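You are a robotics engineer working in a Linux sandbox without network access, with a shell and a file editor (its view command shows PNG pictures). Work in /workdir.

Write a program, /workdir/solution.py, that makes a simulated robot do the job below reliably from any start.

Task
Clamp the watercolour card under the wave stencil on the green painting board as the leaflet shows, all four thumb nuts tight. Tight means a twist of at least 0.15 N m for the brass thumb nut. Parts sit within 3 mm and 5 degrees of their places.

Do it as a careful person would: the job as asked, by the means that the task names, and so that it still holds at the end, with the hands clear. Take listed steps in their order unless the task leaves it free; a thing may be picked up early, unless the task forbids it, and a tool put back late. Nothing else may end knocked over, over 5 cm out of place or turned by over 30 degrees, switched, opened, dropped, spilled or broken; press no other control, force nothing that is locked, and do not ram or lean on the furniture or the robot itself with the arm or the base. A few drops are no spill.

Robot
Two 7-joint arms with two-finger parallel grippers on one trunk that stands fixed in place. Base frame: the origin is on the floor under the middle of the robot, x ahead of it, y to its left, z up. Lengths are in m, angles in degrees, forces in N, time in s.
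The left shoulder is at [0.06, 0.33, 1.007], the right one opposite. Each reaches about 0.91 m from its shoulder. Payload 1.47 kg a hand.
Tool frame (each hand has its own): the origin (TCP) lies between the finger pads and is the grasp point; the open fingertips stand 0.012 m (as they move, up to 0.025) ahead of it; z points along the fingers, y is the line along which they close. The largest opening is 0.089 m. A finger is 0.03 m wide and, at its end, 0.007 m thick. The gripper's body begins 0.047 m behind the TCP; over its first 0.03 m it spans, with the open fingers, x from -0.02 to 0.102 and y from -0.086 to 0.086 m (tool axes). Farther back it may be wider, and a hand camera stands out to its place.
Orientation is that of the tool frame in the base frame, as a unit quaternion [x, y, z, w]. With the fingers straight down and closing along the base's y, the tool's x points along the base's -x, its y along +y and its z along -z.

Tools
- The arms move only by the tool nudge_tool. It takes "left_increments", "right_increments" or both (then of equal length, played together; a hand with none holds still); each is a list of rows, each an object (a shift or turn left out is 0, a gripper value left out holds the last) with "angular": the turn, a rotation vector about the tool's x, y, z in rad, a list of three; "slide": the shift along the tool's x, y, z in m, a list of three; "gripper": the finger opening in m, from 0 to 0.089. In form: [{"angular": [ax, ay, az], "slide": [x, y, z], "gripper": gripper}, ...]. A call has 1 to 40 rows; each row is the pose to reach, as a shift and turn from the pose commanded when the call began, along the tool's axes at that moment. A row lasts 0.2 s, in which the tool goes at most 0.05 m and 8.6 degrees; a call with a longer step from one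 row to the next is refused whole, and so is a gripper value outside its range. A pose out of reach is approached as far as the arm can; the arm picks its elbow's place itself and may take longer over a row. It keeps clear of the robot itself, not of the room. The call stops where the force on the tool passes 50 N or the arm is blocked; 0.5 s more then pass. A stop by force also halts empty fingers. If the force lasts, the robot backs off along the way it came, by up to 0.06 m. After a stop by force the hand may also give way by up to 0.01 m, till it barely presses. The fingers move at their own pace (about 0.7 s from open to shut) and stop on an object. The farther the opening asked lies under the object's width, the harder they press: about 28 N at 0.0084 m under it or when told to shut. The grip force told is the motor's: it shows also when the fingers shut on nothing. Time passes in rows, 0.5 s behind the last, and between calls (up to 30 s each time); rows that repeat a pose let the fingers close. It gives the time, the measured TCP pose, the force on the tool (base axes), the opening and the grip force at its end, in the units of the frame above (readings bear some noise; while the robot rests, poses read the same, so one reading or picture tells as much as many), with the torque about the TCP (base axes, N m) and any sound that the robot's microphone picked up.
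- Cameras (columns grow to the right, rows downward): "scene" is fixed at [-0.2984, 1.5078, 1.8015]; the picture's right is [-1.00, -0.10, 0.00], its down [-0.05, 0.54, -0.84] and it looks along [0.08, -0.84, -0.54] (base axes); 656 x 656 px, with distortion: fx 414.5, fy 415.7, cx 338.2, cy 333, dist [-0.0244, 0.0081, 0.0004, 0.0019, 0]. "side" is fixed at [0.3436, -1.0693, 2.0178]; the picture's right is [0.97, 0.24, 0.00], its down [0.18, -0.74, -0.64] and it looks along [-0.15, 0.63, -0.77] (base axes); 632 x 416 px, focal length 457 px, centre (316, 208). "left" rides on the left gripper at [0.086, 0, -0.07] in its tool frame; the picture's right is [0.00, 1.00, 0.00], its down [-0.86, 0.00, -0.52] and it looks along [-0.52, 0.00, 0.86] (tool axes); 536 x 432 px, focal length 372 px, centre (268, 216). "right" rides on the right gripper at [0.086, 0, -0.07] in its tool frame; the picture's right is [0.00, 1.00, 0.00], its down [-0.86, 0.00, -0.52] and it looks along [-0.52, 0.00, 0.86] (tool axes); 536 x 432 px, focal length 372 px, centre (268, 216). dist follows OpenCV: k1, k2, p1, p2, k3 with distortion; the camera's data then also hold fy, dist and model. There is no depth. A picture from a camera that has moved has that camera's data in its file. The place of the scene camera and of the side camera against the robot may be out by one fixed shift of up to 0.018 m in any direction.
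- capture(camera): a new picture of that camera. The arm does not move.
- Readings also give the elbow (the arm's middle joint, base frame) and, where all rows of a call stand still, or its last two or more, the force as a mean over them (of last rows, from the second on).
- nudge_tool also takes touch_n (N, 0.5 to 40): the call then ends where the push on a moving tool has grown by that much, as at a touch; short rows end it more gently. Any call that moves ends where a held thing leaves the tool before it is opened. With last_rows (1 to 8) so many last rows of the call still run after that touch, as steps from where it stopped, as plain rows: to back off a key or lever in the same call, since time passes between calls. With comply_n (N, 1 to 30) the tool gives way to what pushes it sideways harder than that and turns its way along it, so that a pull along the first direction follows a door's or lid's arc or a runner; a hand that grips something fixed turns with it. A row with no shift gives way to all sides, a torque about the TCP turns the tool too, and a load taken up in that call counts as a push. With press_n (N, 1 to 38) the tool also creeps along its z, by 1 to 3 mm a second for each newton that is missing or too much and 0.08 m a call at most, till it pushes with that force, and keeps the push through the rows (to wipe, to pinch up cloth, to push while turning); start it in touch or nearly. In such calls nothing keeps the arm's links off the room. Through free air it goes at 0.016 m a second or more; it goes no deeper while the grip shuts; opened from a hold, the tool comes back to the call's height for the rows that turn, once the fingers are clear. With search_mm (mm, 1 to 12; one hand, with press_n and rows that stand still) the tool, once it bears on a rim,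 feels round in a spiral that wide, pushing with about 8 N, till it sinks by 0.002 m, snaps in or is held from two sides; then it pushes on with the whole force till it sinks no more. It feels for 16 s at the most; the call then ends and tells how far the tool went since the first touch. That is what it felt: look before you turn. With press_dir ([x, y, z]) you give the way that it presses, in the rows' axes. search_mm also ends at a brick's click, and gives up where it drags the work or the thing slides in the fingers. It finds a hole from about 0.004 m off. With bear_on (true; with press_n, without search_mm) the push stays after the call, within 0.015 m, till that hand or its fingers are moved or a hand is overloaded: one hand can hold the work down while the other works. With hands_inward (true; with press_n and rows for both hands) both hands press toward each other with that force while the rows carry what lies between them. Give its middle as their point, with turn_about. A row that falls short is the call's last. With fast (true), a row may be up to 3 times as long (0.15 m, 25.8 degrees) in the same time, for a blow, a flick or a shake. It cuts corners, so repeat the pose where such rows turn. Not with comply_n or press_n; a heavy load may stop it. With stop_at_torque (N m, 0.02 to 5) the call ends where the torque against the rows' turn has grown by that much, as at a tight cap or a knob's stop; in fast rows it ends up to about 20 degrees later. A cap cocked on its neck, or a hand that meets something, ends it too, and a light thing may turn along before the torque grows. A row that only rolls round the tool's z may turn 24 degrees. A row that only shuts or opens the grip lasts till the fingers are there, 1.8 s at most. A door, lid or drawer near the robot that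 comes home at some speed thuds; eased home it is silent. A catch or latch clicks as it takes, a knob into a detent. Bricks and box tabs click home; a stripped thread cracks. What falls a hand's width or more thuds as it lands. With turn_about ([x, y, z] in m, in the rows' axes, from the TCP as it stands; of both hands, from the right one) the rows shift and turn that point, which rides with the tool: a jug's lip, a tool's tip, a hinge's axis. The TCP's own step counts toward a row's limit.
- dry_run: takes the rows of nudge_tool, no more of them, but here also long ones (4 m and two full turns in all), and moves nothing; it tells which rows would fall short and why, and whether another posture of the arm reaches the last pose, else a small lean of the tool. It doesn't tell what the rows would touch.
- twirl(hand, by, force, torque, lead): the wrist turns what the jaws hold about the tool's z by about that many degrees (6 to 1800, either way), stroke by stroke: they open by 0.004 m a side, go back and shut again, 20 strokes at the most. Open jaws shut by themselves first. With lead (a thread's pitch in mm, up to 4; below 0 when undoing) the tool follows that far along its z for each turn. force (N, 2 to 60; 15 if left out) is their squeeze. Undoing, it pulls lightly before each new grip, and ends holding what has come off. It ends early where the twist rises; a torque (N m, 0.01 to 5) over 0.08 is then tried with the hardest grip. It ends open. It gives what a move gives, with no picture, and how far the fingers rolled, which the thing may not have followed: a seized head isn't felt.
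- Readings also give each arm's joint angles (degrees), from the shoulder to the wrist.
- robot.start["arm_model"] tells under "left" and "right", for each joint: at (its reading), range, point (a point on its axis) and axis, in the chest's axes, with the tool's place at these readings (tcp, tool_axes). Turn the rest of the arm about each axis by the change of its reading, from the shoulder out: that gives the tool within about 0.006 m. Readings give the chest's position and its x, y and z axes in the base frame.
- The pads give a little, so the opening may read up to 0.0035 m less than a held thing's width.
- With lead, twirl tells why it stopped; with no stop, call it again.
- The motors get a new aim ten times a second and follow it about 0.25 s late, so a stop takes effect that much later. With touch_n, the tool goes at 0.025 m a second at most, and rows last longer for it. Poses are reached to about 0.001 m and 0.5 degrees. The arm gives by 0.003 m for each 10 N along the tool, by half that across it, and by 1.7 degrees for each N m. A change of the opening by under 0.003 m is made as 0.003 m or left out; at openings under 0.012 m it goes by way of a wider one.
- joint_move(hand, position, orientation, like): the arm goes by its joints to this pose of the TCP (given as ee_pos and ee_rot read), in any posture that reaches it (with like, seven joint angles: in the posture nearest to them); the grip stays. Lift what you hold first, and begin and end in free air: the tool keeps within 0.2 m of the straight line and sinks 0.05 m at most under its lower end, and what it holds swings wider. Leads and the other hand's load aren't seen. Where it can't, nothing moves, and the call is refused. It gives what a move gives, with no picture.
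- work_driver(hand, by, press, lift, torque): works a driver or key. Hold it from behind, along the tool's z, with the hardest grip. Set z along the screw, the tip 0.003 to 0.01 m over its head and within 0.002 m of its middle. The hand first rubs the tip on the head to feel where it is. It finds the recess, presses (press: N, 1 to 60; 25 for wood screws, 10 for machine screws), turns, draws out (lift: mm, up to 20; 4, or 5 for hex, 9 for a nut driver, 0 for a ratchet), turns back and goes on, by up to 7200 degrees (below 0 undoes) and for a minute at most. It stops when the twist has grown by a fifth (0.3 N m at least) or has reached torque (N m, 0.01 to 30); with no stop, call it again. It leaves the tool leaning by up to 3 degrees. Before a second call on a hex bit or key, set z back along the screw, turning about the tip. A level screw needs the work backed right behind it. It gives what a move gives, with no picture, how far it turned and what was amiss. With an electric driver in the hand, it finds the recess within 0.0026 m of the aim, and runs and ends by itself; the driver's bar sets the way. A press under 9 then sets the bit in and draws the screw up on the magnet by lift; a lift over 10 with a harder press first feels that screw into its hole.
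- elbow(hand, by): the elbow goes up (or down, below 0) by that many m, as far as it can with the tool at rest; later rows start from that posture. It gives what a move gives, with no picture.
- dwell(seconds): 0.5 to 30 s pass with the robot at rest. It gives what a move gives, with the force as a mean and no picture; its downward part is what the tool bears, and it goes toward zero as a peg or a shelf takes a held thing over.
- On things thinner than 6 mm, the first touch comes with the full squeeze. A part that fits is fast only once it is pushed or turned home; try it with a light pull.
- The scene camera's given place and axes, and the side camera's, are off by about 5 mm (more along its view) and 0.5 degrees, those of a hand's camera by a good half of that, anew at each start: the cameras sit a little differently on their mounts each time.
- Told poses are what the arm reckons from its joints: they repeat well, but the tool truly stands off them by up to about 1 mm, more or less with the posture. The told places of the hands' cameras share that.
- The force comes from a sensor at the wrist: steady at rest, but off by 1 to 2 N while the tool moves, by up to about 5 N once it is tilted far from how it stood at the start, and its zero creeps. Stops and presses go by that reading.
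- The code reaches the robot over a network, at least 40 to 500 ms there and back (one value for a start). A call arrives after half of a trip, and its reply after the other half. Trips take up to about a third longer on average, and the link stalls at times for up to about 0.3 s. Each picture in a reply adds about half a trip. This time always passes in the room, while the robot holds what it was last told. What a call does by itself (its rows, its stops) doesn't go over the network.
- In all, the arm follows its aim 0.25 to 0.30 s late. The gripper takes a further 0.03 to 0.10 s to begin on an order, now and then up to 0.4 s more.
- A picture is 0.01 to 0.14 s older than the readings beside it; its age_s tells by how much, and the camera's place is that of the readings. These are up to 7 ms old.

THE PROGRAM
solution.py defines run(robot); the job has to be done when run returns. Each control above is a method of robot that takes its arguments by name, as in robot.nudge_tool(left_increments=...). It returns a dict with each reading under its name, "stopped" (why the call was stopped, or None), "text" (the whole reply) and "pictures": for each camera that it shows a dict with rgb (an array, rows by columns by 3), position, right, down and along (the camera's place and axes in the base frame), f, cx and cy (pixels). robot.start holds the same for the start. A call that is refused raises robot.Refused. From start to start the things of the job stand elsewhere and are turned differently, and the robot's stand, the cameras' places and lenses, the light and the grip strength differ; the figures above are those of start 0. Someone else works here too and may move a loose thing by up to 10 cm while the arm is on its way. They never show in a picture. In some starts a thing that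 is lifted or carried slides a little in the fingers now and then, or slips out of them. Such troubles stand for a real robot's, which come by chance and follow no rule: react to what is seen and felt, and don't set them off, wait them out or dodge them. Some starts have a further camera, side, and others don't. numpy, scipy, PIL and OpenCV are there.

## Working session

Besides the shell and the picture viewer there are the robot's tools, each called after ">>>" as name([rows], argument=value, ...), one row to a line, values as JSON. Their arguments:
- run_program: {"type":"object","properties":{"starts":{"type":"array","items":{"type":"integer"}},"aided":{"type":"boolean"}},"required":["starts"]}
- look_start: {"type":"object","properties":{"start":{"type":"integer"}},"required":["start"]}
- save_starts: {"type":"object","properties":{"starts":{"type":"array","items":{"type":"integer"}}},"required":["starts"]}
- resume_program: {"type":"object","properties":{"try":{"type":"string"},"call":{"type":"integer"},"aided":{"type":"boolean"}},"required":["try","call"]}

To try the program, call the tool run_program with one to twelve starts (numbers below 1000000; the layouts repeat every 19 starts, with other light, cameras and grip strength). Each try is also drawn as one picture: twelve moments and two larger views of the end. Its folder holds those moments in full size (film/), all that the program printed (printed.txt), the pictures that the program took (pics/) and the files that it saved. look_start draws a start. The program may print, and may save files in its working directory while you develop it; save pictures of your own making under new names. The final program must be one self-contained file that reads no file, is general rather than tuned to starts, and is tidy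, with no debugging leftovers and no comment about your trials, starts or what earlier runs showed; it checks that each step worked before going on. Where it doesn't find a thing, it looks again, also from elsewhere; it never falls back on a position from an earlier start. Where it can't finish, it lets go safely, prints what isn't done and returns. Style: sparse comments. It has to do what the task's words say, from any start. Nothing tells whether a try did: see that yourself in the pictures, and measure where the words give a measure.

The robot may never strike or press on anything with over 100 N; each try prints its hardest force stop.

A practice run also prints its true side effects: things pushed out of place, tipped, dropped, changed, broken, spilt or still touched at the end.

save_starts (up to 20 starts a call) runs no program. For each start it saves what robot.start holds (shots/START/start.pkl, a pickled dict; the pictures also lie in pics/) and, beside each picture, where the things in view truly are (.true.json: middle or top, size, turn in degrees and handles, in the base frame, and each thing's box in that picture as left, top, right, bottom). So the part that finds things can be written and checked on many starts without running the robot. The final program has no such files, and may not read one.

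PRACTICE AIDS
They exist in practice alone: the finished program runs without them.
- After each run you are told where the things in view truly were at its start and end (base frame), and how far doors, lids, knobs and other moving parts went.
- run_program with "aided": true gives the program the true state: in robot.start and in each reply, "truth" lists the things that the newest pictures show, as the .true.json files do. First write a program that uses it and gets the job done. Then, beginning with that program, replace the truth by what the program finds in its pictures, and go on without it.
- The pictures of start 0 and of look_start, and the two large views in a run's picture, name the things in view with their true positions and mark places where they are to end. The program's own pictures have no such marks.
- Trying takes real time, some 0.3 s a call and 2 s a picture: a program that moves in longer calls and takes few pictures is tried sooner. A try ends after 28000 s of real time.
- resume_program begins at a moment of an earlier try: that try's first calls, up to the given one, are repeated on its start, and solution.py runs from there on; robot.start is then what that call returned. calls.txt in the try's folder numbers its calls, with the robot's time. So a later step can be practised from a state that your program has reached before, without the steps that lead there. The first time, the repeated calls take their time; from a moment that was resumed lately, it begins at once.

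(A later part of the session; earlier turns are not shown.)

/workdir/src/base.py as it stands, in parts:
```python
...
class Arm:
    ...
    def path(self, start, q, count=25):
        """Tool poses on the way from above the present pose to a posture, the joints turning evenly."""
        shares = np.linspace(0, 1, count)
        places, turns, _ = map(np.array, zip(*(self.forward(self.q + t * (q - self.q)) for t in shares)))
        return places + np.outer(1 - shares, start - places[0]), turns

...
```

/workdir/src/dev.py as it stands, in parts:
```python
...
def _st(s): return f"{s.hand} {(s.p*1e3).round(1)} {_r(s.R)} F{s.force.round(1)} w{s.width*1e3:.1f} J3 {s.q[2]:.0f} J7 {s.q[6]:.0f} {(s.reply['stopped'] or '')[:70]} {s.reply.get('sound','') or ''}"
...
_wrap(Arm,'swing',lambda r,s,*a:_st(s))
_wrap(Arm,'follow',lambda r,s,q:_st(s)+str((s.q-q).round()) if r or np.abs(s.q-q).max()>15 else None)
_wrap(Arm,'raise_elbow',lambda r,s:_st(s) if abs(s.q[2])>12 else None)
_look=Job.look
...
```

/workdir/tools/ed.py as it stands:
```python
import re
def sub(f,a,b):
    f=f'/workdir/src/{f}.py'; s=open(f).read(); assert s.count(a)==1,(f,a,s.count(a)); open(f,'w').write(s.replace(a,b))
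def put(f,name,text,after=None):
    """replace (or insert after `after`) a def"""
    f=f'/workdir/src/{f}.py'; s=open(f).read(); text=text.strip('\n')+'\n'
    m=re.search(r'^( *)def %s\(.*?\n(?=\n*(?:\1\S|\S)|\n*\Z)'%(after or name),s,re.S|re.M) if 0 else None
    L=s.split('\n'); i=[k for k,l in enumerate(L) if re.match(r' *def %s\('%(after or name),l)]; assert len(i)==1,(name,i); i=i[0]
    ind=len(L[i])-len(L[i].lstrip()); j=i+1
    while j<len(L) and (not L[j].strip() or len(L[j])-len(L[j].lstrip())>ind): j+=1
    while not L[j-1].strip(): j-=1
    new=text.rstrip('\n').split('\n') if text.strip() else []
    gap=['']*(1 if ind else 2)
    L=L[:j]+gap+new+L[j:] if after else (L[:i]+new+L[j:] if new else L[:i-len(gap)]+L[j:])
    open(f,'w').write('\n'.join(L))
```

```bash
cd /workdir; tools/sm 022 26
```

```text
== 022_start58 end 1296.8 cpu 79.874361370999 
8:follow[ 18. -1. -15. 0. -5. 0. 5.] 13:raise_elbow 21:follow[ 23. -1. -22. -0. -11. -0. 8.] 24:raise_elbow 28:follow[ 15. 1. -17. -0. 6. 0. -4.] 31:raise_elbow 34:follow[ 14. 1. -18. 1. 10. -1. -6.] 37:raise_elbow 40:follow[ 16. -1. -16. 0. -5. 0. 4.] 43:raise_elbow 52:follow[ 43. -5. -35. 0. -13. 1. 12.] 56:raise_elbow 86:raise_elbow 90:follow[ 19. -1. -16. 1. -5. -0. 5.] 93:raise_elbow 107:raise_elbow 114:follow[-15. 2. 20. -0. -13. 1. 8.] 118:raise_elbow 126:raise_elbow 137:follow[-13. 3. 26. -1. -22. 2. 9.] 148:follow[ 10. 2. -20. -1. 16. 2. -7.] 187:follow[-10. 1. 18. -0. -13. 1. 6.] 204:raise_elbow 249:follow[-12. 2. 26. -0. -21. 2. 8.] 254:raise_elbow 258:follow[-23. 2. 26. -1. -15. 2. 10.] 
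== 022_start65 end 1345.2 cpu 111.76803936499 
7:follow[ 26. -2. -21. -0. -8. 1. 7.] 11:raise_elbow 20:follow[ 24. -1. -22. 1. -11. -1. 8.] 23:raise_elbow 26:follow[ 16. 1. -18. -1. 7. 1. -4.] 29:raise_elbow 32:follow[ 15. 1. -19. 0. 10. -1. -6.] 36:raise_elbow 38:follow[ 18. -1. -16. -0. -6. 1. 5.] 41:raise_elbow 51:follow[ 44. -6. -35. 0. -14. 2. 13.] 54:raise_elbow 57:follow[ 15. -0. -14. -0. -6. 0. 4.] 60:raise_elbow 86:follow[ 28. -2. -23. -0. -8. 1. 8.] 89:raise_elbow 108:follow[-19. 2. 23. -0. -13. 1. 8.] 112:raise_elbow 120:raise_elbow 132:raise_elbow 202:follow[ 35. 4. -37. 3. -2. 12. 10.] 214:raise_elbow 218:follow[ 43. 6. -49. -1. 18. 2. -12.] 221:raise_elbow 230:centre_card 240:follow[ 28. 3. -31. -0. 19. 2. -13.] 
== 022_start66 end 1373.5 cpu 117.588832911 
1:raise_elbow 9:follow[ 25. -2. -20. 0. -7. 0. 7.] 13:raise_elbow 23:raise_elbow 45:follow[ 33. -3. -27. 1. -10. 0. 9.] 48:raise_elbow 54:raise_elbow 81:follow[ 27. -2. -22. 1. -8. 0. 8.] 83:raise_elbow 96:raise_elbow 104:follow[-18. 2. 22. -0. -13. 1. 8.] 107:raise_elbow 114:raise_elbow 124:follow[-14. 1. 17. -0. -9. 1. 6.] 127:raise_elbow 166:raise_elbow 213:raise_elbow 226:follow[-16. 1. 19. -0. -9. 1. 6.] 230:raise_elbow 249:raise_elbow 251:follow[-17. 1. 20. 0. -13. 0. 8.] 268:raise_elbow 281:raise_elbow 285:follow[ 42. -6. -34. 0. -13. 2. 13.] 331:follow[-27. 3. 33. -0. -15. 1. 10.] 335:raise_elbow 
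== 022_start67 end 1273.7 cpu 71.529616416000 
1:raise_elbow 9:follow[ 24. -2. -19. 0. -7. 0. 7.] 43:follow[ 25. -2. -20. 1. -7. 0. 7.] 46:raise_elbow 51:raise_elbow 79:follow[ 25. -1. -20. -0. -7. 1. 7.] 82:raise_elbow 101:follow[-15. 2. 24. -1. -17. 2. 8.] 110:follow[ 21. -1. -17. -0. -6. 0. 6.] 112:raise_elbow 122:follow[-16. 2. 22. -0. -15. 1. 8.] 124:raise_elbow 162:raise_elbow 197:follow[-15. 1. 17. 0. -4. -6. 0.] 209:raise_elbow 223:follow[-18. 2. 25. -0. -16. 1. 9.] 269:follow[ 20. 3. -28. -0. 17. 1. -9.] 270:plan_drag 273:raise_elbow 274:follow[ 12. 1. -16. -0. 11. 1. -7.] 291:raise_elbow 293:follow[ 11. 0. -16. 0. 9. -0. -5.] 297:raise_elbow 301:follow[ 37. -4. -30. 0. -11. 1. 10.] 304:raise_elbow 347:follow[-18. 3. 28. -1. -19. 2. 10.] 
== 022_start68 end 1412.4 cpu 97.416272841 
1:raise_elbow 8:follow[ 24. -2. -20. 0. -6. 0. 7.] 12:raise_elbow 20:follow[ 17. -0. -16. 0. -8. -1. 6.] 22:raise_elbow 41:follow[ 39. -4. -31. -0. -12. 1. 12.] 44:raise_elbow 49:raise_elbow 74:follow[ 25. -1. -21. -0. -7. 0. 6.] 76:raise_elbow 96:follow[ -8. 1. 21. 0. -18. 1. 6.] 99:raise_elbow 107:raise_elbow 116:follow[-13. 1. 17. -0. -11. 1. 7.] 118:raise_elbow 126:follow[ 14. 1. -19. -0. 12. 1. -7.] 156:raise_elbow 184:follow[ 12. 1. -18. -0. 9. 0. -5.] 186:raise_elbow 190:follow[ 12. 1. -16. -0. 8. 6. -3.] 202:raise_elbow 206:follow[ 11. 1. -15. 0. 9. -0. -5.] 208:raise_elbow 215:follow[-13. 1. 18. -0. -11. 1. 6.] 219:raise_elbow 236:raise_elbow 
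== 022_start69 end 1253.5 cpu 76.271187016 
1:raise_elbow 8:follow[ 37. -4. -30. -0. -11. 2. 11.] 12:raise_elbow 40:follow[ 32. -3. -26. 0. -10. 1. 9.] 44:raise_elbow 69:raise_elbow 74:follow[ 20. -1. -16. 0. -6. 0. 6.] 76:raise_elbow 86:follow[ 9. 1. -17. -1. 14. 1. -6.] 88:raise_elbow 96:follow[ -9. 2. 18. -1. -14. 1. 6.] 98:raise_elbow 103:follow[ 15. -1. -12. 0. -4. -0. 4.] 105:raise_elbow 117:follow[-16. 3. 24. -1. -18. 2. 9.] 128:follow[ 16. 3. -25. -1. 18. 2. -9.] 159:raise_elbow 189:raise_elbow 217:follow[-14. 2. 22. -1. -15. 1. 8.] 221:raise_elbow 224:follow[-19. 1. 20. -0. -9. 1. 7.] 239:raise_elbow 242:follow[-13. 1. 19. 0. -15. 1. 8.] 258:raise_elbow 268:raise_elbow 273:follow[ 32. -2. -26. -1. -9. 2. 9.] 
== 022_start70 end 1414.9 cpu 107.007620104 
7:follow[ 26. -2. -21. -0. -7. 1. 7.] 36:follow[-16. 0. 17. -0. -4. 1. 2.] 39:raise_elbow 44:follow[ 20. -1. -17. 0. -5. -0. 5.] 48:raise_elbow 50:follow[ 15. -0. -14. -0. -6. -0. 4.] 53:raise_elbow 82:follow[ 28. -2. -23. -0. -8. 1. 8.] 84:raise_elbow 92:raise_elbow 105:follow[-27. 4. 32. -1. -17. 2. 11.] 109:raise_elbow 114:follow[ 17. -1. -14. 0. -5. 1. 5.] 117:raise_elbow 127:follow[-15. 1. 18. -0. -10. 0. 6.] 130:raise_elbow 167:raise_elbow 231:follow[-19. 1. 22. 0. -10. 0. 6.] 232:centre_card 236:raise_elbow 264:raise_elbow 271:follow[-15. 1. 18. -1. -8. 1. 6.] 275:raise_elbow 321:follow[ 15. 1. -18. 0. 8. 0. -4.] 325:raise_elbow 330:follow[ 45. -6. -36. -0. -15. 2. 14.] 
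== 022_start71 end 1655.8 cpu 225.349233248 
1:raise_elbow 9:follow[ 24. -2. -19. 0. -7. 0. 6.] 13:raise_elbow 45:follow[ 26. -1. -21. -1. -8. 1. 7.] 48:raise_elbow 54:raise_elbow 82:follow[ 26. -2. -21. 0. -7. 0. 7.] 84:raise_elbow 97:raise_elbow 105:follow[ -6. 1. 16. -1. -14. 1. 4.] 108:raise_elbow 115:raise_elbow 125:follow[-13. 1. 20. 0. -15. 1. 8.] 128:raise_elbow 136:follow[ 10. 1. -17. -0. 13. 1. -6.] 164:raise_elbow 196:raise_elbow 218:raise_elbow 225:follow[-12. 2. 20. -0. -14. 1. 7.] 229:raise_elbow 232:follow[-17. 1. 18. -0. -7. 1. 5.] 248:raise_elbow 250:follow[-12. 1. 19. 0. -16. 1. 8.] 266:raise_elbow 274:follow[ 9. 1. -15. -0. 10. 1. -5.] 278:raise_elbow 
== 022_start72 end 1374.3 cpu 133.99197365 
1:raise_elbow 8:follow[ 22. -1. -18. -0. -6. 1. 6.] 11:raise_elbow 19:follow[ 26. -1. -24. 0. -12. -0. 9.] 22:raise_elbow 24:follow[ 17. 1. -20. -0. 8. 1. -5.] 28:raise_elbow 30:follow[ 16. 1. -20. 0. 11. -1. -7.] 32:raise_elbow 34:follow[ 19. -0. -18. -1. -6. 2. 4.] 37:raise_elbow 45:follow[ 46. -6. -36. 0. -15. 2. 14.] 48:raise_elbow 77:follow[ 24. -2. -20. 0. -7. 1. 7.] 79:raise_elbow 89:follow[ 9. 1. -19. -0. 16. 1. -6.] 91:raise_elbow 102:raise_elbow 107:follow[ 18. -1. -14. 0. -5. 0. 5.] 109:raise_elbow 118:follow[-13. 2. 21. -1. -17. 2. 8.] 120:raise_elbow 160:raise_elbow 181:SLIP 181:!take_card 181:survey 
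== 022_start73 end 1113.8 cpu 68.335484602 
1:raise_elbow 8:follow[ 24. -1. -20. -0. -7. 1. 7.] 12:raise_elbow 19:follow[ 27. -2. -25. 0. -13. -0. 9.] 21:raise_elbow 23:follow[ 18. 1. -21. -0. 8. 1. -5.] 25:raise_elbow 27:follow[ 17. 1. -22. 0. 13. -1. -7.] 30:raise_elbow 31:follow[ 21. -1. -19. 0. -8. 1. 6.] 34:raise_elbow 42:follow[ 47. -6. -37. -0. -15. 2. 14.] 45:raise_elbow 49:raise_elbow 74:follow[ 27. -2. -22. 0. -8. 0. 7.] 76:raise_elbow 85:follow[ 13. 1. -16. -0. 9. 1. -6.] 87:raise_elbow 94:follow[-15. 1. 18. -0. -10. 1. 6.] 97:raise_elbow 104:raise_elbow 113:follow[-14. 1. 16. 0. -8. -0. 5.] 115:raise_elbow 152:raise_elbow 210:follow[-15. 1. 18. -0. -7. 1. 5.] 213:raise_elbow 
== 022_start74 end 1733.3 cpu 232.545143705 
7:follow[ 24. -1. -20. -0. -7. 1. 6.] 10:raise_elbow 19:follow[-58. -10. 51. -2. 31. 9. -22.] 22:raise_elbow 24:follow[-28. 2. 31. -0. -13. 1. 8.] 27:raise_elbow 30:follow[-22. 2. 28. -1. -15. 3. 8.] 32:raise_elbow 34:follow[-25. -1. 24. 1. 9. -2. -6.] 37:raise_elbow 39:follow[-34. 3. 39. -1. -11. 4. 6.] 41:raise_elbow 49:raise_elbow 54:raise_elbow 79:follow[ 25. -2. -21. 0. -7. -0. 6.] 86:follow[-16. 2. 23. -0. -19. 2. 11.] 103:follow[ -9. 2. 22. -0. -19. 1. 6.] 105:raise_elbow 113:raise_elbow 122:follow[-12. 2. 19. -1. -14. 1. 7.] 124:raise_elbow 132:follow[ 12. 1. -18. -0. 13. 1. -7.] 162:raise_elbow 189:follow[ 11. 1. -18. -1. 11. 1. -6.] 192:raise_elbow 207:raise_elbow 
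== 022_start75 end 1221.8 cpu 77.692408235 
8:follow[ 17. -1. -13. -0. -5. 1. 5.] 12:raise_elbow 42:follow[ 29. -2. -23. 0. -8. 0. 8.] 45:raise_elbow 57:follow[-14. 1. 15. -1. -4. 1. 3.] 70:raise_elbow 74:follow[ 18. -2. -15. 1. -5. -0. 5.] 76:raise_elbow 88:raise_elbow 96:follow[-12. 2. 19. -1. -15. 1. 7.] 98:raise_elbow 105:raise_elbow 115:follow[-13. 2. 25. -0. -21. 2. 9.] 118:raise_elbow 160:follow[-12. 1. 18. 0. -11. 0. 6.] 175:raise_elbow 211:follow[-13. 3. 26. -2. -21. 3. 8.] 215:raise_elbow 218:follow[-24. 2. 26. -0. -12. 1. 8.] 233:raise_elbow 236:follow[-12. 1. 21. 0. -19. 1. 9.] 260:follow[ 13. 2. -27. 0. 21. 1. -9.] 264:raise_elbow 270:follow[ 41. -5. -32. -0. -13. 1. 12.] 310:search 320:follow[-20. 3. 30. -1. -20. 2. 10.] 
```

```bash
cd /workdir && sed -i 's/\\|= follow\\|raise_elbow\\|search_mm/\\|search_mm/' tools/sm && python3 - <<'E'
import sys; sys.path.insert(0,'tools')
from ed import *
sub('dev',"if r or np.abs(s.q-q).max()>15 else None)\n_wrap(Arm,'raise_elbow',lambda r,s:_st(s) if abs(s.q[2])>12 else None)","if r or abs(s.q[2])>55 else None)")
E
sed -i 's/truth\\|= plan_grasp/truth\\|= follow.*\\]$\\|raise_elbow\\|= plan_grasp/' tools/lg; tools/sm 022 26 | cut -c1-420
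```

```text
== 022_start58 end 1296.8 cpu 79.874361370999 
1069:set_down 
== 022_start65 end 1345.2 cpu 111.76803936499 
230:centre_card 331:!refit_part 331:!pick_up 331:!fit_part 331:survey 1130:set_down 
== 022_start66 end 1373.5 cpu 117.588832911 
354:note_hold 368:!refit_part 368:!pick_up 368:!fit_part 368:survey 924:set_down 1153:set_down 
== 022_start67 end 1273.7 cpu 71.529616416000 
270:plan_drag 871:search 1056:set_down 
== 022_start68 end 1412.4 cpu 97.416272841 
785:set_down 885:search 910:!refit_board 910:!line_up 910:!fit_part 910:survey 1191:set_down 
== 022_start69 end 1253.5 cpu 76.271187016 
561:plan_drag 815:set_down 
== 022_start70 end 1414.9 cpu 107.007620104 
232:centre_card 674:!refit_part 674:!pick_up 674:!fit_part 674:survey 
== 022_start71 end 1655.8 cpu 225.349233248 
305:SLIP 305:SLIP 305:!line_up 305:!fit_part 305:survey 452:!fit_part 452:survey 1012:set_down 1263:set_down 1281:!refit_part 1281:!pick_up 1281:!fit_part 1281:survey 1333:!fit_part 1333:survey 
== 022_start72 end 1374.3 cpu 133.99197365 
181:SLIP 181:!take_card 181:survey 368:plan_drag 911:set_down 1159:set_down 
== 022_start73 end 1113.8 cpu 68.335484602 

== 022_start74 end 1733.3 cpu 232.545143705 
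222:centre_card 294:!fit_part 294:survey 361:SLIP 361:SLIP 361:!line_up 361:!fit_part 361:survey 486:plan_drag 565:!refit_part 565:!pick_up 565:!fit_part 565:survey 687:note_hold 776:note_hold 783:!refit_part 783:!pick_up 783:!fit_part 783:survey 1268:set_down 1512:set_down 
== 022_start75 end 1221.8 cpu 77.692408235 
310:search 771:set_down 1007:set_down 
```

```bash
cd /workdir; ls; wc -l src/*.py; cat build.sh; ls runs 2>/dev/null | tail; cat tools/sm; cat tools/lg
```

```text
build.sh
pics
runs
shots
solution.py
src
start0
tools
view
  182 src/base.py
  104 src/dev.py
   13 src/exp1.py
   43 src/exp2.py
   10 src/exp3.py
    2 src/exp4.py
  561 src/job.py
  199 src/plan.py
  140 src/scene.py
  399 src/vision.py
 1653 total
#!/bin/bash
# build.sh final | quick | dev [extra.py]
cd /workdir
cat src/base.py src/vision.py src/scene.py src/plan.py src/job.py > solution.py
if [ "$1" != final ]; then
  cat src/dev.py >> solution.py
  [ "$1" = quick ] && echo "_QUICK=True" >> solution.py || echo "_QUICK=False" >> solution.py
  [ -n "$2" ] && cat "$2" >> solution.py
fi
python3 -c "compile(open('solution.py').read(),'s','exec')" && wc -l solution.py
022_start66
022_start67
022_start68
022_start69
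022_start70
022_start71
022_start72
022_start73
022_start74
022_start75
#!/bin/bash
# sm run_number : one block per start with the notable events
cd /workdir/runs
for d in ${1}_start*; do echo "== $d $(tail -1 $d/log.txt | cut -c1-30) $(grep -h 'Stopped\|CRASH' $d/printed.txt | cut -c1-110)"
grep -h "left the tool\|thud\| ! \|> survey\|set_down (\|REFUSED\|centre_card (\|= swing\|search_mm\|draw_rest\|plan_drag\|note_hold False" $d/log.txt | sed 's/  */ /g; s/^\([0-9]*\)#[0-9]* [=>] \(survey\|set_down\|centre_card\|draw_rest\|plan_drag\|raise_elbow\|swing\|note_hold\).*/\1:\2/; s/^\([0-9]*\)#[0-9]* ! \([a-z_]*\) .*/\1:!\2/; s/^\([0-9]*\)#.*left the tool.*/\1:SLIP/; s/^\([0-9]*\)#.*search_mm.*/\1:search/; s/^\([0-9]*\)#.*= follow.*\(\[[^[]*\]\)$/\1:follow\2/; s/REFUSED.*/REF/' | head -${2:-30} | tr '\n' ' '; echo; done
#!/bin/bash
# lg run_dir [from_time] [to_time] [width] : compact log
awk -v t=${2:-0} -v u=${3:-99999} '{ if (match($0,/^[0-9]+#/)) now=substr($0,1,RLENGTH-1)+0; if (now>=t && now<=u) print }' /workdir/runs/$1/log.txt | grep -v "${SKIP:-truth\|= follow.*\]$\|raise_elbow\|= plan_grasp\|^  *card}" | sed "s/stopped in row \([0-9]*\) ([a-z]* hand): /r\1 /; s/the force on the tool changed.*/TOUCH/; s/  */ /g; s/{'hand': '\([a-z]*\)', 'by': 1800, /\1 /; s/np.float64//; s/'fingers rolled': //; s/'strokes': //; s/'stopped': //; s/, 'sound': None//; s/the twist at the wrist rose to the torque asked for/TQ/; s/\([0-9]\.[0-9][0-9][0-9][0-9]\)[0-9]*/\1/g; s/'//g" | cut -c1-${4:-150}
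```

```bash
cd /workdir; cat src/base.py src/vision.py
```

```text
from collections import namedtuple
from itertools import product

import cv2
import numpy as np
from scipy import fft
from scipy.ndimage import gaussian_filter1d
from scipy.optimize import least_squares
from scipy.spatial.transform import Rotation

UP = np.array([0.0, 0.0, 1.0])


def unit(v):
    v = np.asarray(v, float)
    return v / np.linalg.norm(v, axis=-1, keepdims=True)


def heading(deg):
    return np.array([np.cos(np.radians(deg)), np.sin(np.radians(deg)), 0.0])


def bearing(v):
    return np.degrees(np.arctan2(v[1], v[0]))


def wrap(deg, period=360):
    return (deg + period / 2) % period - period / 2


def turn(axis, deg):
    return Rotation.from_rotvec(unit(axis) * np.radians(deg)).as_matrix()


def at_height(p, z):
    return np.array([p[0], p[1], z])


def angle(R):
    return np.degrees(np.arccos(np.clip((np.trace(R, axis1=-2, axis2=-1) - 1) / 2, -1, 1)))


def swivel(a, b, share=1.0):
    """The shortest turn from direction a to direction b, or a share of it."""
    axis = np.cross(a, b) + [1e-9, 0, 0]
    return turn(axis, share * np.degrees(np.arctan2(np.linalg.norm(axis), a @ b)))


def tool_down(yaw, lean=0.0):
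    """Fingers down, the camera looking toward yaw; lean swings the fingers that way."""
    return turn(UP, yaw) @ turn([0, -1, 0], lean) @ np.diag([-1.0, 1.0, -1.0])


def fingertip(width):
    """How far the fingertips stand ahead of the TCP at this opening."""
    return np.interp(width, (0, 0.018, 0.026, 0.04, 0.06, 0.089), (0.0246, 0.0256, 0.0252, 0.0244, 0.0214, 0.0125))


def hand_points(closed, opened, pad=0.0):
    """Points on the hand, in the tool frame; the fingers sweep between two openings."""
    points = []
    for back, thick in ((0, 0.007), (0.006, 0.008), (0.014, 0.011), (0.025, 0.015), (0.045, 0.025)):
        points += [(x * (0.015 + pad), side * y, fingertip(closed) - back) for x in np.linspace(-1, 1, 7)
                   for y in (closed / 2, opened / 2, opened / 2 + thick + pad) for side in (-1, 1)]
    span = 0.064 + 0.27 * opened
    points += [(x, y * span, z) for x, z in ((-0.022, -0.045), (0.022, -0.045), (-0.04, -0.08), (0.04, -0.08))
               for y in np.linspace(-1, 1, 7)]
    points += [(x, y, z) for x, z in ((0.07, -0.042), (0.108, -0.042), (0.12, -0.08)) for y in (-0.05, 0, 0.05)]
    points += [0.055 * heading(a) - back * UP for a in range(0, 360, 45) for back in (0.12, 0.18, 0.25)]
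    return np.array(points)


class Arm:
    def __init__(self, robot, hand):
        self.robot, self.hand = robot, hand
        model = robot.start["arm_model"][hand]
        chest = np.array(robot.start["chest position"])
        self.at, self.range = np.array(model["at"]), np.array(model["range"])
        self.points, self.axes = chest + model["point"], unit(model["axis"])
        self.tcp, self.tcp_axes = chest + model["tcp"], np.array(model["tool_axes"]).T
        self.shoulder = self.points[0]
        self.side = np.sign(self.shoulder[1])
        self.mount, self.grey, self.held = np.zeros(6), None, None
        self.read(robot.start)

    def read(self, reply):
        self.reply = reply
        self.p = np.array(reply[self.hand + "_ee_pos"])
        self.R = Rotation.from_quat(reply[self.hand + "_ee_rot"]).as_matrix()
        self.q = np.array(reply[self.hand + "_joint angles"])
        self.force = np.array(reply[self.hand + "_contact_force"])
        self.width = reply[self.hand + "_gripper_width"]
        return reply["stopped"]

    def forward(self, q):
        R, t, axes, points = np.eye(3), np.zeros(3), [], []
        turns = Rotation.from_rotvec(self.axes * np.radians(q - self.at)[:, None]).as_matrix()
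        for axis, point, T in zip(self.axes, self.points, turns):
            axes.append(R @ axis)
            points.append(R @ point + t)
            R, t = R @ T, t + R @ (point - T @ point)
        p = R @ self.tcp + t
        return p, R @ self.tcp_axes, np.vstack([np.cross(axes, p - points).T, np.transpose(axes)])

    def slack(self, p, R):
        """How much farther the arm could stretch at these poses."""
        v = self.shoulder - (p - 0.247 * R[..., 2])
        along = (v * R[..., 2]).sum(-1)
        return 0.649 - np.hypot(along, np.sqrt(((v * v).sum(-1) - along**2).clip(0)) - 0.076)

    def drawn_in(self, p, R):
        """The point, moved toward the shoulder as far as the reach requires."""
        for _ in range(60):
            if self.slack(p, R) < 0.008:
                p = p + 0.005 * unit(at_height(self.shoulder - p, 0))
        return p

    def posture(self, p, R):
        """Joint angles with the elbow up, or None."""
        if self.slack(p, R) < 0.004:
            return None
        azimuth = bearing(p - 0.247 * R[:, 2] - self.shoulder)
        q = np.array([azimuth * self.axes[0, 2], 20, 0, 100, 0, 60, 0.0])
        free = [0, 1, 3, 4, 5, 6]
        for _ in range(40):
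            p1, R1, J = self.forward(q)
            error = np.r_[p - p1, Rotation.from_matrix(R @ R1.T).as_rotvec()]
            if np.abs(error).max() < 1e-4:
                q = wrap(q)
                inside = (q > self.range[:, 0] + 5) & (q < self.range[:, 1] - 5)
                return q if inside.all() else None
            J = J[:, free]
            step = np.degrees(np.linalg.solve(J.T @ J + 1e-4 * np.eye(6), J.T @ error))
            q[free] += step / max(1, np.abs(step).max() / 30)
        return None

    def rows(self, rows, **options):
        return self.read(self.robot.nudge_tool(**{self.hand + "_increments": rows}, **options))

    def slide(self, p, R=None, grip=None, step=0.04, hold=1, **options):
        """Go straight to a pose."""
        shift = self.R.T @ (p - self.p)
        spin = np.zeros(3) if R is None else Rotation.from_matrix(self.R.T @ R).as_rotvec()
        n = int(np.ceil(max(np.linalg.norm(shift) / step, np.linalg.norm(spin) / 0.13, 1)))
        n = min(n, 40 - hold)
        rows = [{"slide": (shift * k / n).tolist(), "angular": (spin * k / n).tolist()}
                for k in [*range(1, n + 1)] + [n] * hold]
        if grip is not None:
            rows[0]["gripper"] = float(grip)
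        return self.rows(rows, **options)

    def grip(self, width):
        return self.rows([{"gripper": float(width)}] * 2)

    def path(self, start, q, count=25):
        """Tool poses on the way from above the present pose to a posture, the joints turning evenly."""
        shares = np.linspace(0, 1, count)
        places, turns, _ = map(np.array, zip(*(self.forward(self.q + t * (q - self.q)) for t in shares)))
        return places + np.outer(1 - shares, start - places[0]), turns

    def follow(self, q):
        places, turns = self.path(self.p, q)
        pace = max(np.linalg.norm(np.diff(places, axis=0), axis=1).max() / 0.04,
                   angle(turns[:-1] @ turns[1:].transpose(0, 2, 1)).max() / 7)
        places, turns = (poses[1:] for poses in self.path(self.p, q, int(24 * pace) + 3))
        for first in range(0, len(places), 22):
            rows = [{"slide": (self.R.T @ (p - self.p)).tolist(),
                     "angular": Rotation.from_matrix(self.R.T @ R).as_rotvec().tolist()}
                    for p, R in zip(places[first:first + 22], turns[first:first + 22])]
            stopped = self.rows(rows)
            if stopped:
                return stopped
        return None

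    def raise_elbow(self):
        if abs(self.q[2]) > 12:
            self.read(self.robot.elbow(hand=self.hand, by=0.2))

    def swing(self, p, R, q):
        orientation = Rotation.from_matrix(R).as_quat().tolist()
        return self.read(self.robot.joint_move(hand=self.hand, position=p.tolist(), orientation=orientation,
                                               like=q.tolist()))


class View:
    """One picture of a hand camera, with the fingers masked out."""

    def __init__(self, arm, picture, p, R, width):
        self.arm, self.p, self.R, self.width = arm, p, R, width
        self.rgb = picture["rgb"].astype(np.float32)
        self.f, self.centre = picture["f"], np.array([picture["cx"], picture["cy"]]) - 0.5
        self.told_place = np.array(picture["position"])
        told = np.column_stack([picture["right"], picture["down"], picture["along"]])
        self.told_axes = Rotation.from_matrix(told).as_matrix()
        self.cache = {}
        self.free = np.ones(self.rgb.shape[:2], np.float32)
        sections = ((0.014, 0.009, fingertip(width) + 0.003), (0.018, 0.022, -0.015), (0.022, 0.05, -0.045))
        for side in (-1, 1):
            corners = [(sx * x, side * (width / 2 + y), z)
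                       for x, thick, z in sections for sx in (-1, 1) for y in (-0.001, thick)]
            self.hide(p + corners @ R.T)

    def hide(self, corners):
        hull = cv2.convexHull(self.project(corners).astype(np.int32))
        cv2.fillConvexPoly(self.free, hull, 0)

    def pose(self, mount=None):
        mount = self.arm.mount if mount is None else mount
        return (self.told_place + self.told_axes @ mount[3:],
                self.told_axes @ Rotation.from_rotvec(mount[:3]).as_matrix())

    def project(self, points, mount=None):
        place, axes = self.pose(mount)
        d = (points - place) @ axes
        return d[..., :2] / np.maximum(d[..., 2:], 0.01) * self.f + self.centre

    @staticmethod
    def pick(image, uv):
        uv = np.atleast_3d(uv).astype(np.float32) if uv.ndim == 3 else uv[None].astype(np.float32)
        return cv2.remap(image, uv, None, cv2.INTER_LINEAR)

    def colours(self, points, blur=1.0):
        """Colours at a grid of points, the table's grey being 1, and which of them are in view."""
        uv = self.project(points)
        image = cv2.GaussianBlur(self.rgb, (0, 0), blur) / self.arm.grey
        return self.pick(image, uv), self.pick(self.free, uv) > 0.99

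    def edges(self, blur, distance):
        blur *= 2 if distance < 0.19 else 1.5 if distance < 0.26 else 1
        if blur not in self.cache:
            self.cache[blur] = edge_tensor(self.rgb / self.arm.grey, blur)
        return self.cache[blur]


def edge_tensor(image, blur):
    """Colour gradient tensor (xx, xy, yy), scaled to about 1 on the crest of any clear edge."""
    smooth = cv2.GaussianBlur(np.sqrt(image + 0.05), (0, 0), blur)
    gx, gy = (cv2.Scharr(smooth, -1, *order) / 32 for order in ((1, 0), (0, 1)))
    tensor = np.dstack([(gx * gx).sum(2), (gx * gy).sum(2), (gy * gy).sum(2)])
    size = 2 * int(1.5 * blur + 0.5) + 1
    crest = cv2.dilate(tensor[..., 0] + tensor[..., 2], np.ones((size, size), np.uint8))
    crest = cv2.GaussianBlur(crest, (0, 0), blur)
    return tensor / (crest + (0.025 / blur) ** 2)[..., None]


def table_grey(views):
    pixels = np.concatenate([view.rgb[::4, ::4][view.free[::4, ::4] > 0] for view in views]) + 1
    grey = np.median(pixels, 0)
    for _ in range(3):
        c = pixels / grey
        grey = np.median(pixels[(c.max(1) < 1.15 * c.min(1)) & (np.abs(np.log(c.mean(1))) < 0.35)], 0)
    return grey


def green(c):
    return (c[..., 1] > 1.25 * c[..., 0]) & (c[..., 1] > c[..., 2])


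def blue(c):
    return (c[..., 2] > 1.25 * c[..., 0]) & (c[..., 2] > 1.1 * c[..., 1])


def wood(c):
    return (c[..., 0] > 1.3 * c[..., 2]) & (c[..., 0] > 1.08 * c[..., 1])


def brass(c):
    return (c[..., 1] > 1.8 * c[..., 2]) & (c[..., 0] > c[..., 1]) | (c[..., 1] > 1.75)


def neutral(c):
    return c.max(-1) < 1.3 * c.min(-1)


def pale(c):
    return neutral(c) & (c.mean(-1) > 1.1)


class Shape:
    """A thing's edges and solid parts, measured from the middle of its underside."""

    def __init__(self, size, colour, patch, yaws=(0, 180)):
        self.size, self.colour, self.yaws = np.array(size), colour, yaws
        self.patch = np.array(patch, float)
        self.edge = np.zeros((0, 4, 3))
        self.solids = []

    def line(self, a, b, faces, count):
        """An edge shows where one of its two faces does."""
        a, b = np.array(a, float), np.array(b, float)
        rows = [(a + (b - a) * t, unit(b - a), *faces) for t in (np.arange(count) + 0.5) / count]
        self.edge = np.concatenate([self.edge, rows])
        return self

    def ring(self, centre, radius, face, count, wall=True):
        for out in map(heading, np.arange(count) * 360 / count):
            row = (centre + radius * out, np.cross(UP, out), face * UP, out if wall else face * UP)
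            self.edge = np.concatenate([self.edge, [row]])
        return self

    def rim(self, z, face, counts):
        for axis, count in enumerate(counts):
            along, out = np.eye(3)[axis], np.eye(3)[1 - axis]
            for side in (-1, 1):
                middle = side * out * self.size / 2 + z * UP
                half = along * self.size / 2
                self.line(middle - half, middle + half, (face * UP, side * out), count)
        return self

    def holes(self, centres, radius, z, face, count):
        for centre in centres:
            self.ring(at_height(centre, z), radius, face, count, wall=False)
        return self

    def solid(self, size=None, foot=(0, 0, 0), rounded=False):
        half = np.array(self.size if size is None else size) / 2
        self.solids.append((foot + half * UP, half, rounded))
        return self


def patch(xs, ys, z):
    return [(x, y, z) for x in xs for y in ys]


X, Y = np.eye(3)[:2]
STUDS = np.array(patch((-0.068, 0.068), (-0.052, 0.052), 0))
BAR_HOLES = np.array(patch([0], (-0.052, 0.052), 0))
STUD_TOP = 0.038

BOARD = Shape((0.19, 0.2, 0.018), green, patch((-0.082, 0.082), (-0.07, 0, 0.07), 0.018), (0, 90))
BOARD.rim(0.018, 1, (16, 16)).solid()
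for stud in STUDS:
    BOARD.solid((0.006, 0.006, STUD_TOP), stud, True)

PLATE = Shape((0.18, 0.19, 0.008), wood, patch((-0.08, 0, 0.08), (-0.085, 0, 0.085), 0.008))
PLATE.rim(0.008, 1, (16, 16)).rim(0, -1, (4, 4)).solid()

REST = Shape((0.19, 0.22, 0.008), wood, patch((-0.089, 0.089), (-0.09, -0.03, 0.03, 0.09), 0.008))
REST.rim(0.008, 1, (16, 16)).rim(0, -1, (4, 4)).solid()
REST.solid((0.17, 0.032, 0.028), (0, 0.092, 0)).solid((0.105, 0.15, 0.016), (0, -0.028, 0))
SLOT = np.array([0, 0.092, 0.012])

CARD = Shape((0.108, 0.14, 0.002), neutral, patch((-0.04, 0, 0.04), (-0.05, 0, 0.05), 0.002))
CARD.rim(0.002, 1, (16, 16)).solid()

STANDING_CARD = Shape((0.14, 0.002, 0.108), pale, patch((-0.05, 0, 0.05), [0], 0.108)).solid()
for side in (-1, 1):
    STANDING_CARD.line((-0.07, side * 0.0012, 0.108), (0.07, side * 0.0012, 0.108), (UP, side * Y), 20)
    STANDING_CARD.line((side * 0.07, 0, 0.02), (side * 0.07, 0, 0.108), (Y, -Y), 14)

STENCIL = Shape((0.158, 0.152, 0.002), blue, patch((-0.055, 0.055), (-0.068, -0.03, 0.03, 0.068), 0.002))
STENCIL.rim(0.002, 1, (14, 14)).holes(STUDS, 0.00365, 0.002, 1, 12)
STENCIL.solid().solid((0.016, 0.016, 0.022), rounded=True)

BAR = Shape((0.0178, 0.143, 0.01), neutral, patch([0], np.linspace(-0.04, 0.04, 5), 0.01))
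BAR.rim(0.01, 1, (5, 14)).rim(0, -1, (3, 8)).solid()
BAR.holes(BAR_HOLES, 0.0038, 0.01, 1, 12).holes(BAR_HOLES, 0.0038, 0, -1, 12)

NUT = Shape((0.025, 0.025, 0.014), brass, [0.008 * heading(a) + 0.012 * UP for a in range(0, 360, 60)], (0, 1))
NUT.ring(0.014 * UP, 0.0124, 1, 32).ring(0.0053 * UP, 0.0124, -1, 24).holes([UP], 0.0037, 0.014, 1, 16)
NUT.ring(0 * UP, 0.0075, -1, 16, wall=False).holes([UP], 0.0037, 0, -1, 16).solid(rounded=True)

LEAFLET_FOOT = Shape((0.42, 0.02, 0), pale, patch(np.linspace(-0.2, 0.2, 15), [0.006], 0), (-135, -45))
LEAFLET_FOOT.line(-0.21 * X, 0.21 * X, (UP, UP), 60)
LEAFLET = Shape((0.42, 0.3, 0), pale, []).solid((0.46, 0.6, 0.15), (0, 0, -0.15))
LEAFLET_SLOPE = 63


class Thing:
    def __init__(self, shape, p, R, score=0.0):
        self.shape, self.p, self.R, self.score = shape, np.array(p, float), R, score
        self.views = []

    @property
    def yaw(self):
        return bearing(self.R[:, 0])

    @property
    def tilt(self):
        return np.degrees(np.arccos(np.clip(self.R[2, 2], -1, 1)))

    @property
    def middle(self):
        return self.world(self.shape.size * UP / 2)

    def world(self, points):
        return self.p + np.asarray(points) @ self.R.T

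    @property
    def outline(self):
        return self.world(self.shape.edge[:, 0])

    def local(self, points):
        return (points - self.p) @ self.R

    def moved(self, p, R):
        """This thing, taken as given in a frame that stands at p, R."""
        return Thing(self.shape, p + R @ self.p, R @ self.R, self.score)

    def seen_from(self, p, R):
        return Thing(self.shape, (self.p - p) @ R, R.T @ self.R, self.score)

    def turned(self, R):
        """This thing, turned about its middle."""
        return Thing(self.shape, self.middle + R @ (self.p - self.middle), R @ self.R, self.score)

    def distance(self, points):
        local, nearest = self.local(points), np.inf
        for centre, half, rounded in self.shape.solids:
            d = np.abs(local - centre)
            if rounded:
                d[..., 0], d[..., 1] = np.hypot(d[..., 0], d[..., 1]), 0
            d -= half
            nearest = np.minimum(nearest, np.linalg.norm(d.clip(0), axis=-1) + d.max(-1).clip(None, 0))
        return nearest


def match(shape, places, turns, views, blur):
    """For many poses at once: the edge support of the visible model points, and their number."""
    points, tangents, face_a, face_b = (shape.edge[:, i] @ turns.transpose(0, 2, 1) for i in range(4))
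    points = points + places[:, None]
    support, count = np.zeros(len(places)), np.zeros(len(places))
    for view in views:
        place, axes = view.pose()
        ray = place - points
        facing = np.maximum((face_a * ray).sum(-1), (face_b * ray).sum(-1)) / np.linalg.norm(ray[0, 0])
        d, t = -ray @ axes, tangents @ axes
        xy = d[..., :2] / np.maximum(d[..., 2:], 0.01)
        tx, ty = np.moveaxis(t[..., :2] - xy * t[..., 2:], -1, 0)
        uv = xy * view.f + view.centre
        xx, xy, yy = np.moveaxis(view.pick(view.edges(blur, d[0, :, 2].mean()), uv), -1, 0)
        across = (xx * ty * ty - 2 * xy * tx * ty + yy * tx * tx) / (tx * tx + ty * ty + 1e-9)
        weight = np.clip(facing / 0.2, 0, 1) * view.pick(view.free, uv)
        support += (weight * across).sum(1)
        count += weight.sum(1)
    return support, count


def seen_in(thing, views):
    uv = [view.project(thing.outline) for view in views]
    return [view for view, at in zip(views, uv) if view.pick(view.free, at).mean() > 0.3]


def rating(thing, views):
    support, count = match(thing.shape, thing.p[None], thing.R[None], views, 1.0)
    return support[0] / (count[0] + 5)


def refine(thing, views, spread, blurs=(2.5, 1.0), prior=0.0):
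    """The best pose near a guess; spread holds the doubt in x, y, z (m) and about them (degrees)."""
    views = seen_in(thing, views)
    if not views:
        return Thing(thing.shape, thing.p, thing.R)
    rng = np.random.default_rng(0)
    scale = np.r_[spread[:3], np.radians(spread[3:])]
    mean, cov = np.zeros(6), np.eye(6)

    def poses(draws):
        turns = thing.R @ Rotation.from_rotvec(draws[:, 3:] * scale[3:]).as_matrix()
        pivot = thing.shape.size * UP / 2
        return thing.middle + draws[:, :3] * scale[:3] @ thing.R.T - turns @ pivot, turns

    for blur in blurs:
        for _ in range(7):
            draws = rng.multivariate_normal(mean, cov, 160)
            draws[0] = mean
            support, count = match(thing.shape, *poses(draws), views, blur)
            merit = (support - 0.35 * count) / len(thing.shape.edge) - prior * (draws**2).sum(1)
            best = draws[np.argsort(-merit)[:20]]
            cov = 0.2 * cov + 0.8 * (best - mean).T @ (best - mean) / len(best) + 1e-6 * np.eye(6)
            mean = best.mean(0)
    places, turns = poses(mean[None])
    fitted = Thing(thing.shape, places[0], turns[0])
    fitted.score = rating(fitted, views)
    return fitted


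def colour_share(thing, views, points=None):
    points = (thing.world(thing.shape.patch) if points is None else points)[None]
    hits = [thing.shape.colour(c[seen]) for c, seen in (view.colours(points) for view in views)]
    hits = np.concatenate(hits)
    return hits.mean() if len(hits) else 0.0


def plan_grid(low, high, z, cell):
    xs, ys = np.arange(low[0], high[0], cell), np.arange(low[1], high[1], cell)
    return np.dstack([*np.meshgrid(xs, ys), np.full((len(ys), len(xs)), z)])


def proposals(shape, views, z, area, count):
    """Level poses at which the shape's top outline fits the pictures best, laid flat at height z."""
    cell = 0.002
    grid = plan_grid(*area, z + shape.size[2], cell)
    field, tint, cover = np.zeros(grid.shape[:2], complex), np.zeros(grid.shape[:2]), 0.3
    for view in views:
        pixel = np.linalg.norm(view.pose()[0][2] - z) / view.f
        colours, seen = view.colours(grid, max(0.6, 0.4 * cell / pixel))
        seen = cv2.erode(seen.astype(np.uint8), np.ones((5, 5), np.uint8))
        xx, xy, yy = np.moveaxis(edge_tensor(colours, 0.9), -1, 0)
        field += seen * (xx - yy + 2j * xy)
        tint += seen * shape.colour(colours)
        cover = cover + seen
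    size = [cv2.getOptimalDFTSize(n + 120) for n in field.shape]
    field, tint = fft.fft2((field / cover).astype(np.complex64), size), fft.rfft2(tint / cover, size)
    top = shape.edge[shape.edge[:, 2, 2] > 0.9]
    yaws = np.arange(*shape.yaws, 2.5)
    fits = []
    for yaw in yaws:
        edge = top @ turn(UP, yaw).T
        outline, inside = np.zeros(size, np.complex64), np.zeros(size, np.float32)
        spots = tuple(np.round(-edge[:, 0, 1::-1] / cell).astype(int).T)
        np.add.at(outline, spots, -(edge[:, 1, 0] - 1j * edge[:, 1, 1]) ** 2 / len(edge))
        spots = tuple(np.round(-(shape.patch @ turn(UP, yaw).T)[:, 1::-1] / cell).astype(int).T)
        np.add.at(inside, spots, 1 / len(shape.patch))
        fit = fft.ifft2(field * fft.fft2(outline)).real * fft.irfft2(tint * fft.rfft2(inside), size)
        fits.append(fit[:grid.shape[0], :grid.shape[1]].astype(np.float32))
    best, which = np.max(fits, 0), np.argmax(fits, 0)
    found = []
    for _ in range(count):
        i, j = np.unravel_index(best.argmax(), best.shape)
        if best[i, j] < 0.04:
            break
        found.append(Thing(shape, at_height(grid[i, j], z), turn(UP, yaws[which[i, j]]), best[i, j]))
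        cv2.circle(best, (j, i), 8, 0, -1)
    return found


def ruler_points():
    side = [(s * 0.0888, t, 0, 0, 1, 0) for s in (-1, 1) for t in np.arange(-0.092, 0.0921, 0.0015)]
    ends = [(t, s * 0.094, 0, 1, 0, 0) for s in (-1, 1) for t in np.arange(-0.087, 0.0871, 0.0015)]
    return np.array(side + ends).reshape(-1, 2, 3) + [[0, 0, BOARD.size[2]], [0, 0, 0]]


RULER = ruler_points()


def ruler_marks(view, board, mount, reach):
    """Where the board's yellow frame line crosses the normals of its expected image."""
    uv = view.project(board.world(RULER[:, 0]), mount)
    along = unit(view.project(board.world(RULER[:, 0] + 0.001 * RULER[:, 1]), mount) - uv)
    normal = along[:, ::-1] * [-1, 1]
    steps = np.arange(-reach - 4, reach + 4.01, 0.5)
    probes = uv[:, None] + steps[:, None] * normal[:, None]
    red, grn, blu = np.moveaxis(view.pick(view.rgb / view.arm.grey, probes), -1, 0)
    ridge = -gaussian_filter1d(red - 0.5 * blu, 2.4, axis=1, order=2)
    ridge[(grn < 1.12 * blu) | (grn < 0.9 * red) | (view.pick(view.free, probes) < 0.99)] = -1
    ridge[:, :8] = ridge[:, -8:] = -1
    i, k = np.arange(len(uv)), np.clip(ridge.argmax(1), 1, len(steps) - 2)
    before, peak, after = ridge[i, k - 1], ridge[i, k], ridge[i, k + 1]
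    good = (peak > 0.003) & (before > 0) & (after > 0)
    offset = steps[k] + 0.25 * (before - after) / np.where(good, before - 2 * peak + after - 1e-9, -1)
    return i[good], (uv + normal * offset[:, None])[good], normal[good]


def fit_board(board, views, reaches=(8, 4, 2), calibrate=False):
    """The board's place from its frame line; to calibrate, the camera's mount is fitted too."""
    scale = np.array([0.01, 0.01, 3.0, 0.005, 0.005, 0.005, 0.003, 0.003, 0.005])

    def unpack(x):
        placed = Thing(BOARD, board.p + [x[0], x[1], 0], turn(UP, board.yaw + x[2]))
        return placed, x[3:] if calibrate else None

    def misfit(x):
        placed, mount = unpack(x)
        points = placed.world(RULER[:, 0])
        return np.concatenate([((view.project(points[i], mount) - at) * normal).sum(1)
                               for view, (i, at, normal) in zip(views, marks)])

    def cost(x, soft):
        errors = misfit(x)
        return np.r_[np.sign(errors) * soft * np.sqrt(np.log1p((errors / soft) ** 2)), x / scale[:len(x)]]

    x = np.r_[0, 0, 0, views[0].arm.mount] if calibrate else np.zeros(3)
    for reach in reaches:
        marks = [ruler_marks(view, *unpack(x), reach) for view in views]
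        x = least_squares(cost, x, x_scale=scale[:len(x)], args=(max(0.3, reach / 6),), max_nfev=30).x
    placed, mount = unpack(x)
    expected = sum(view.pick(view.free, view.project(placed.world(RULER[:, 0]), mount)).sum() for view in views)
    placed.score = (np.abs(misfit(x)) < 0.8).sum() / (expected + 60)
    placed.mount = mount
    return placed
```

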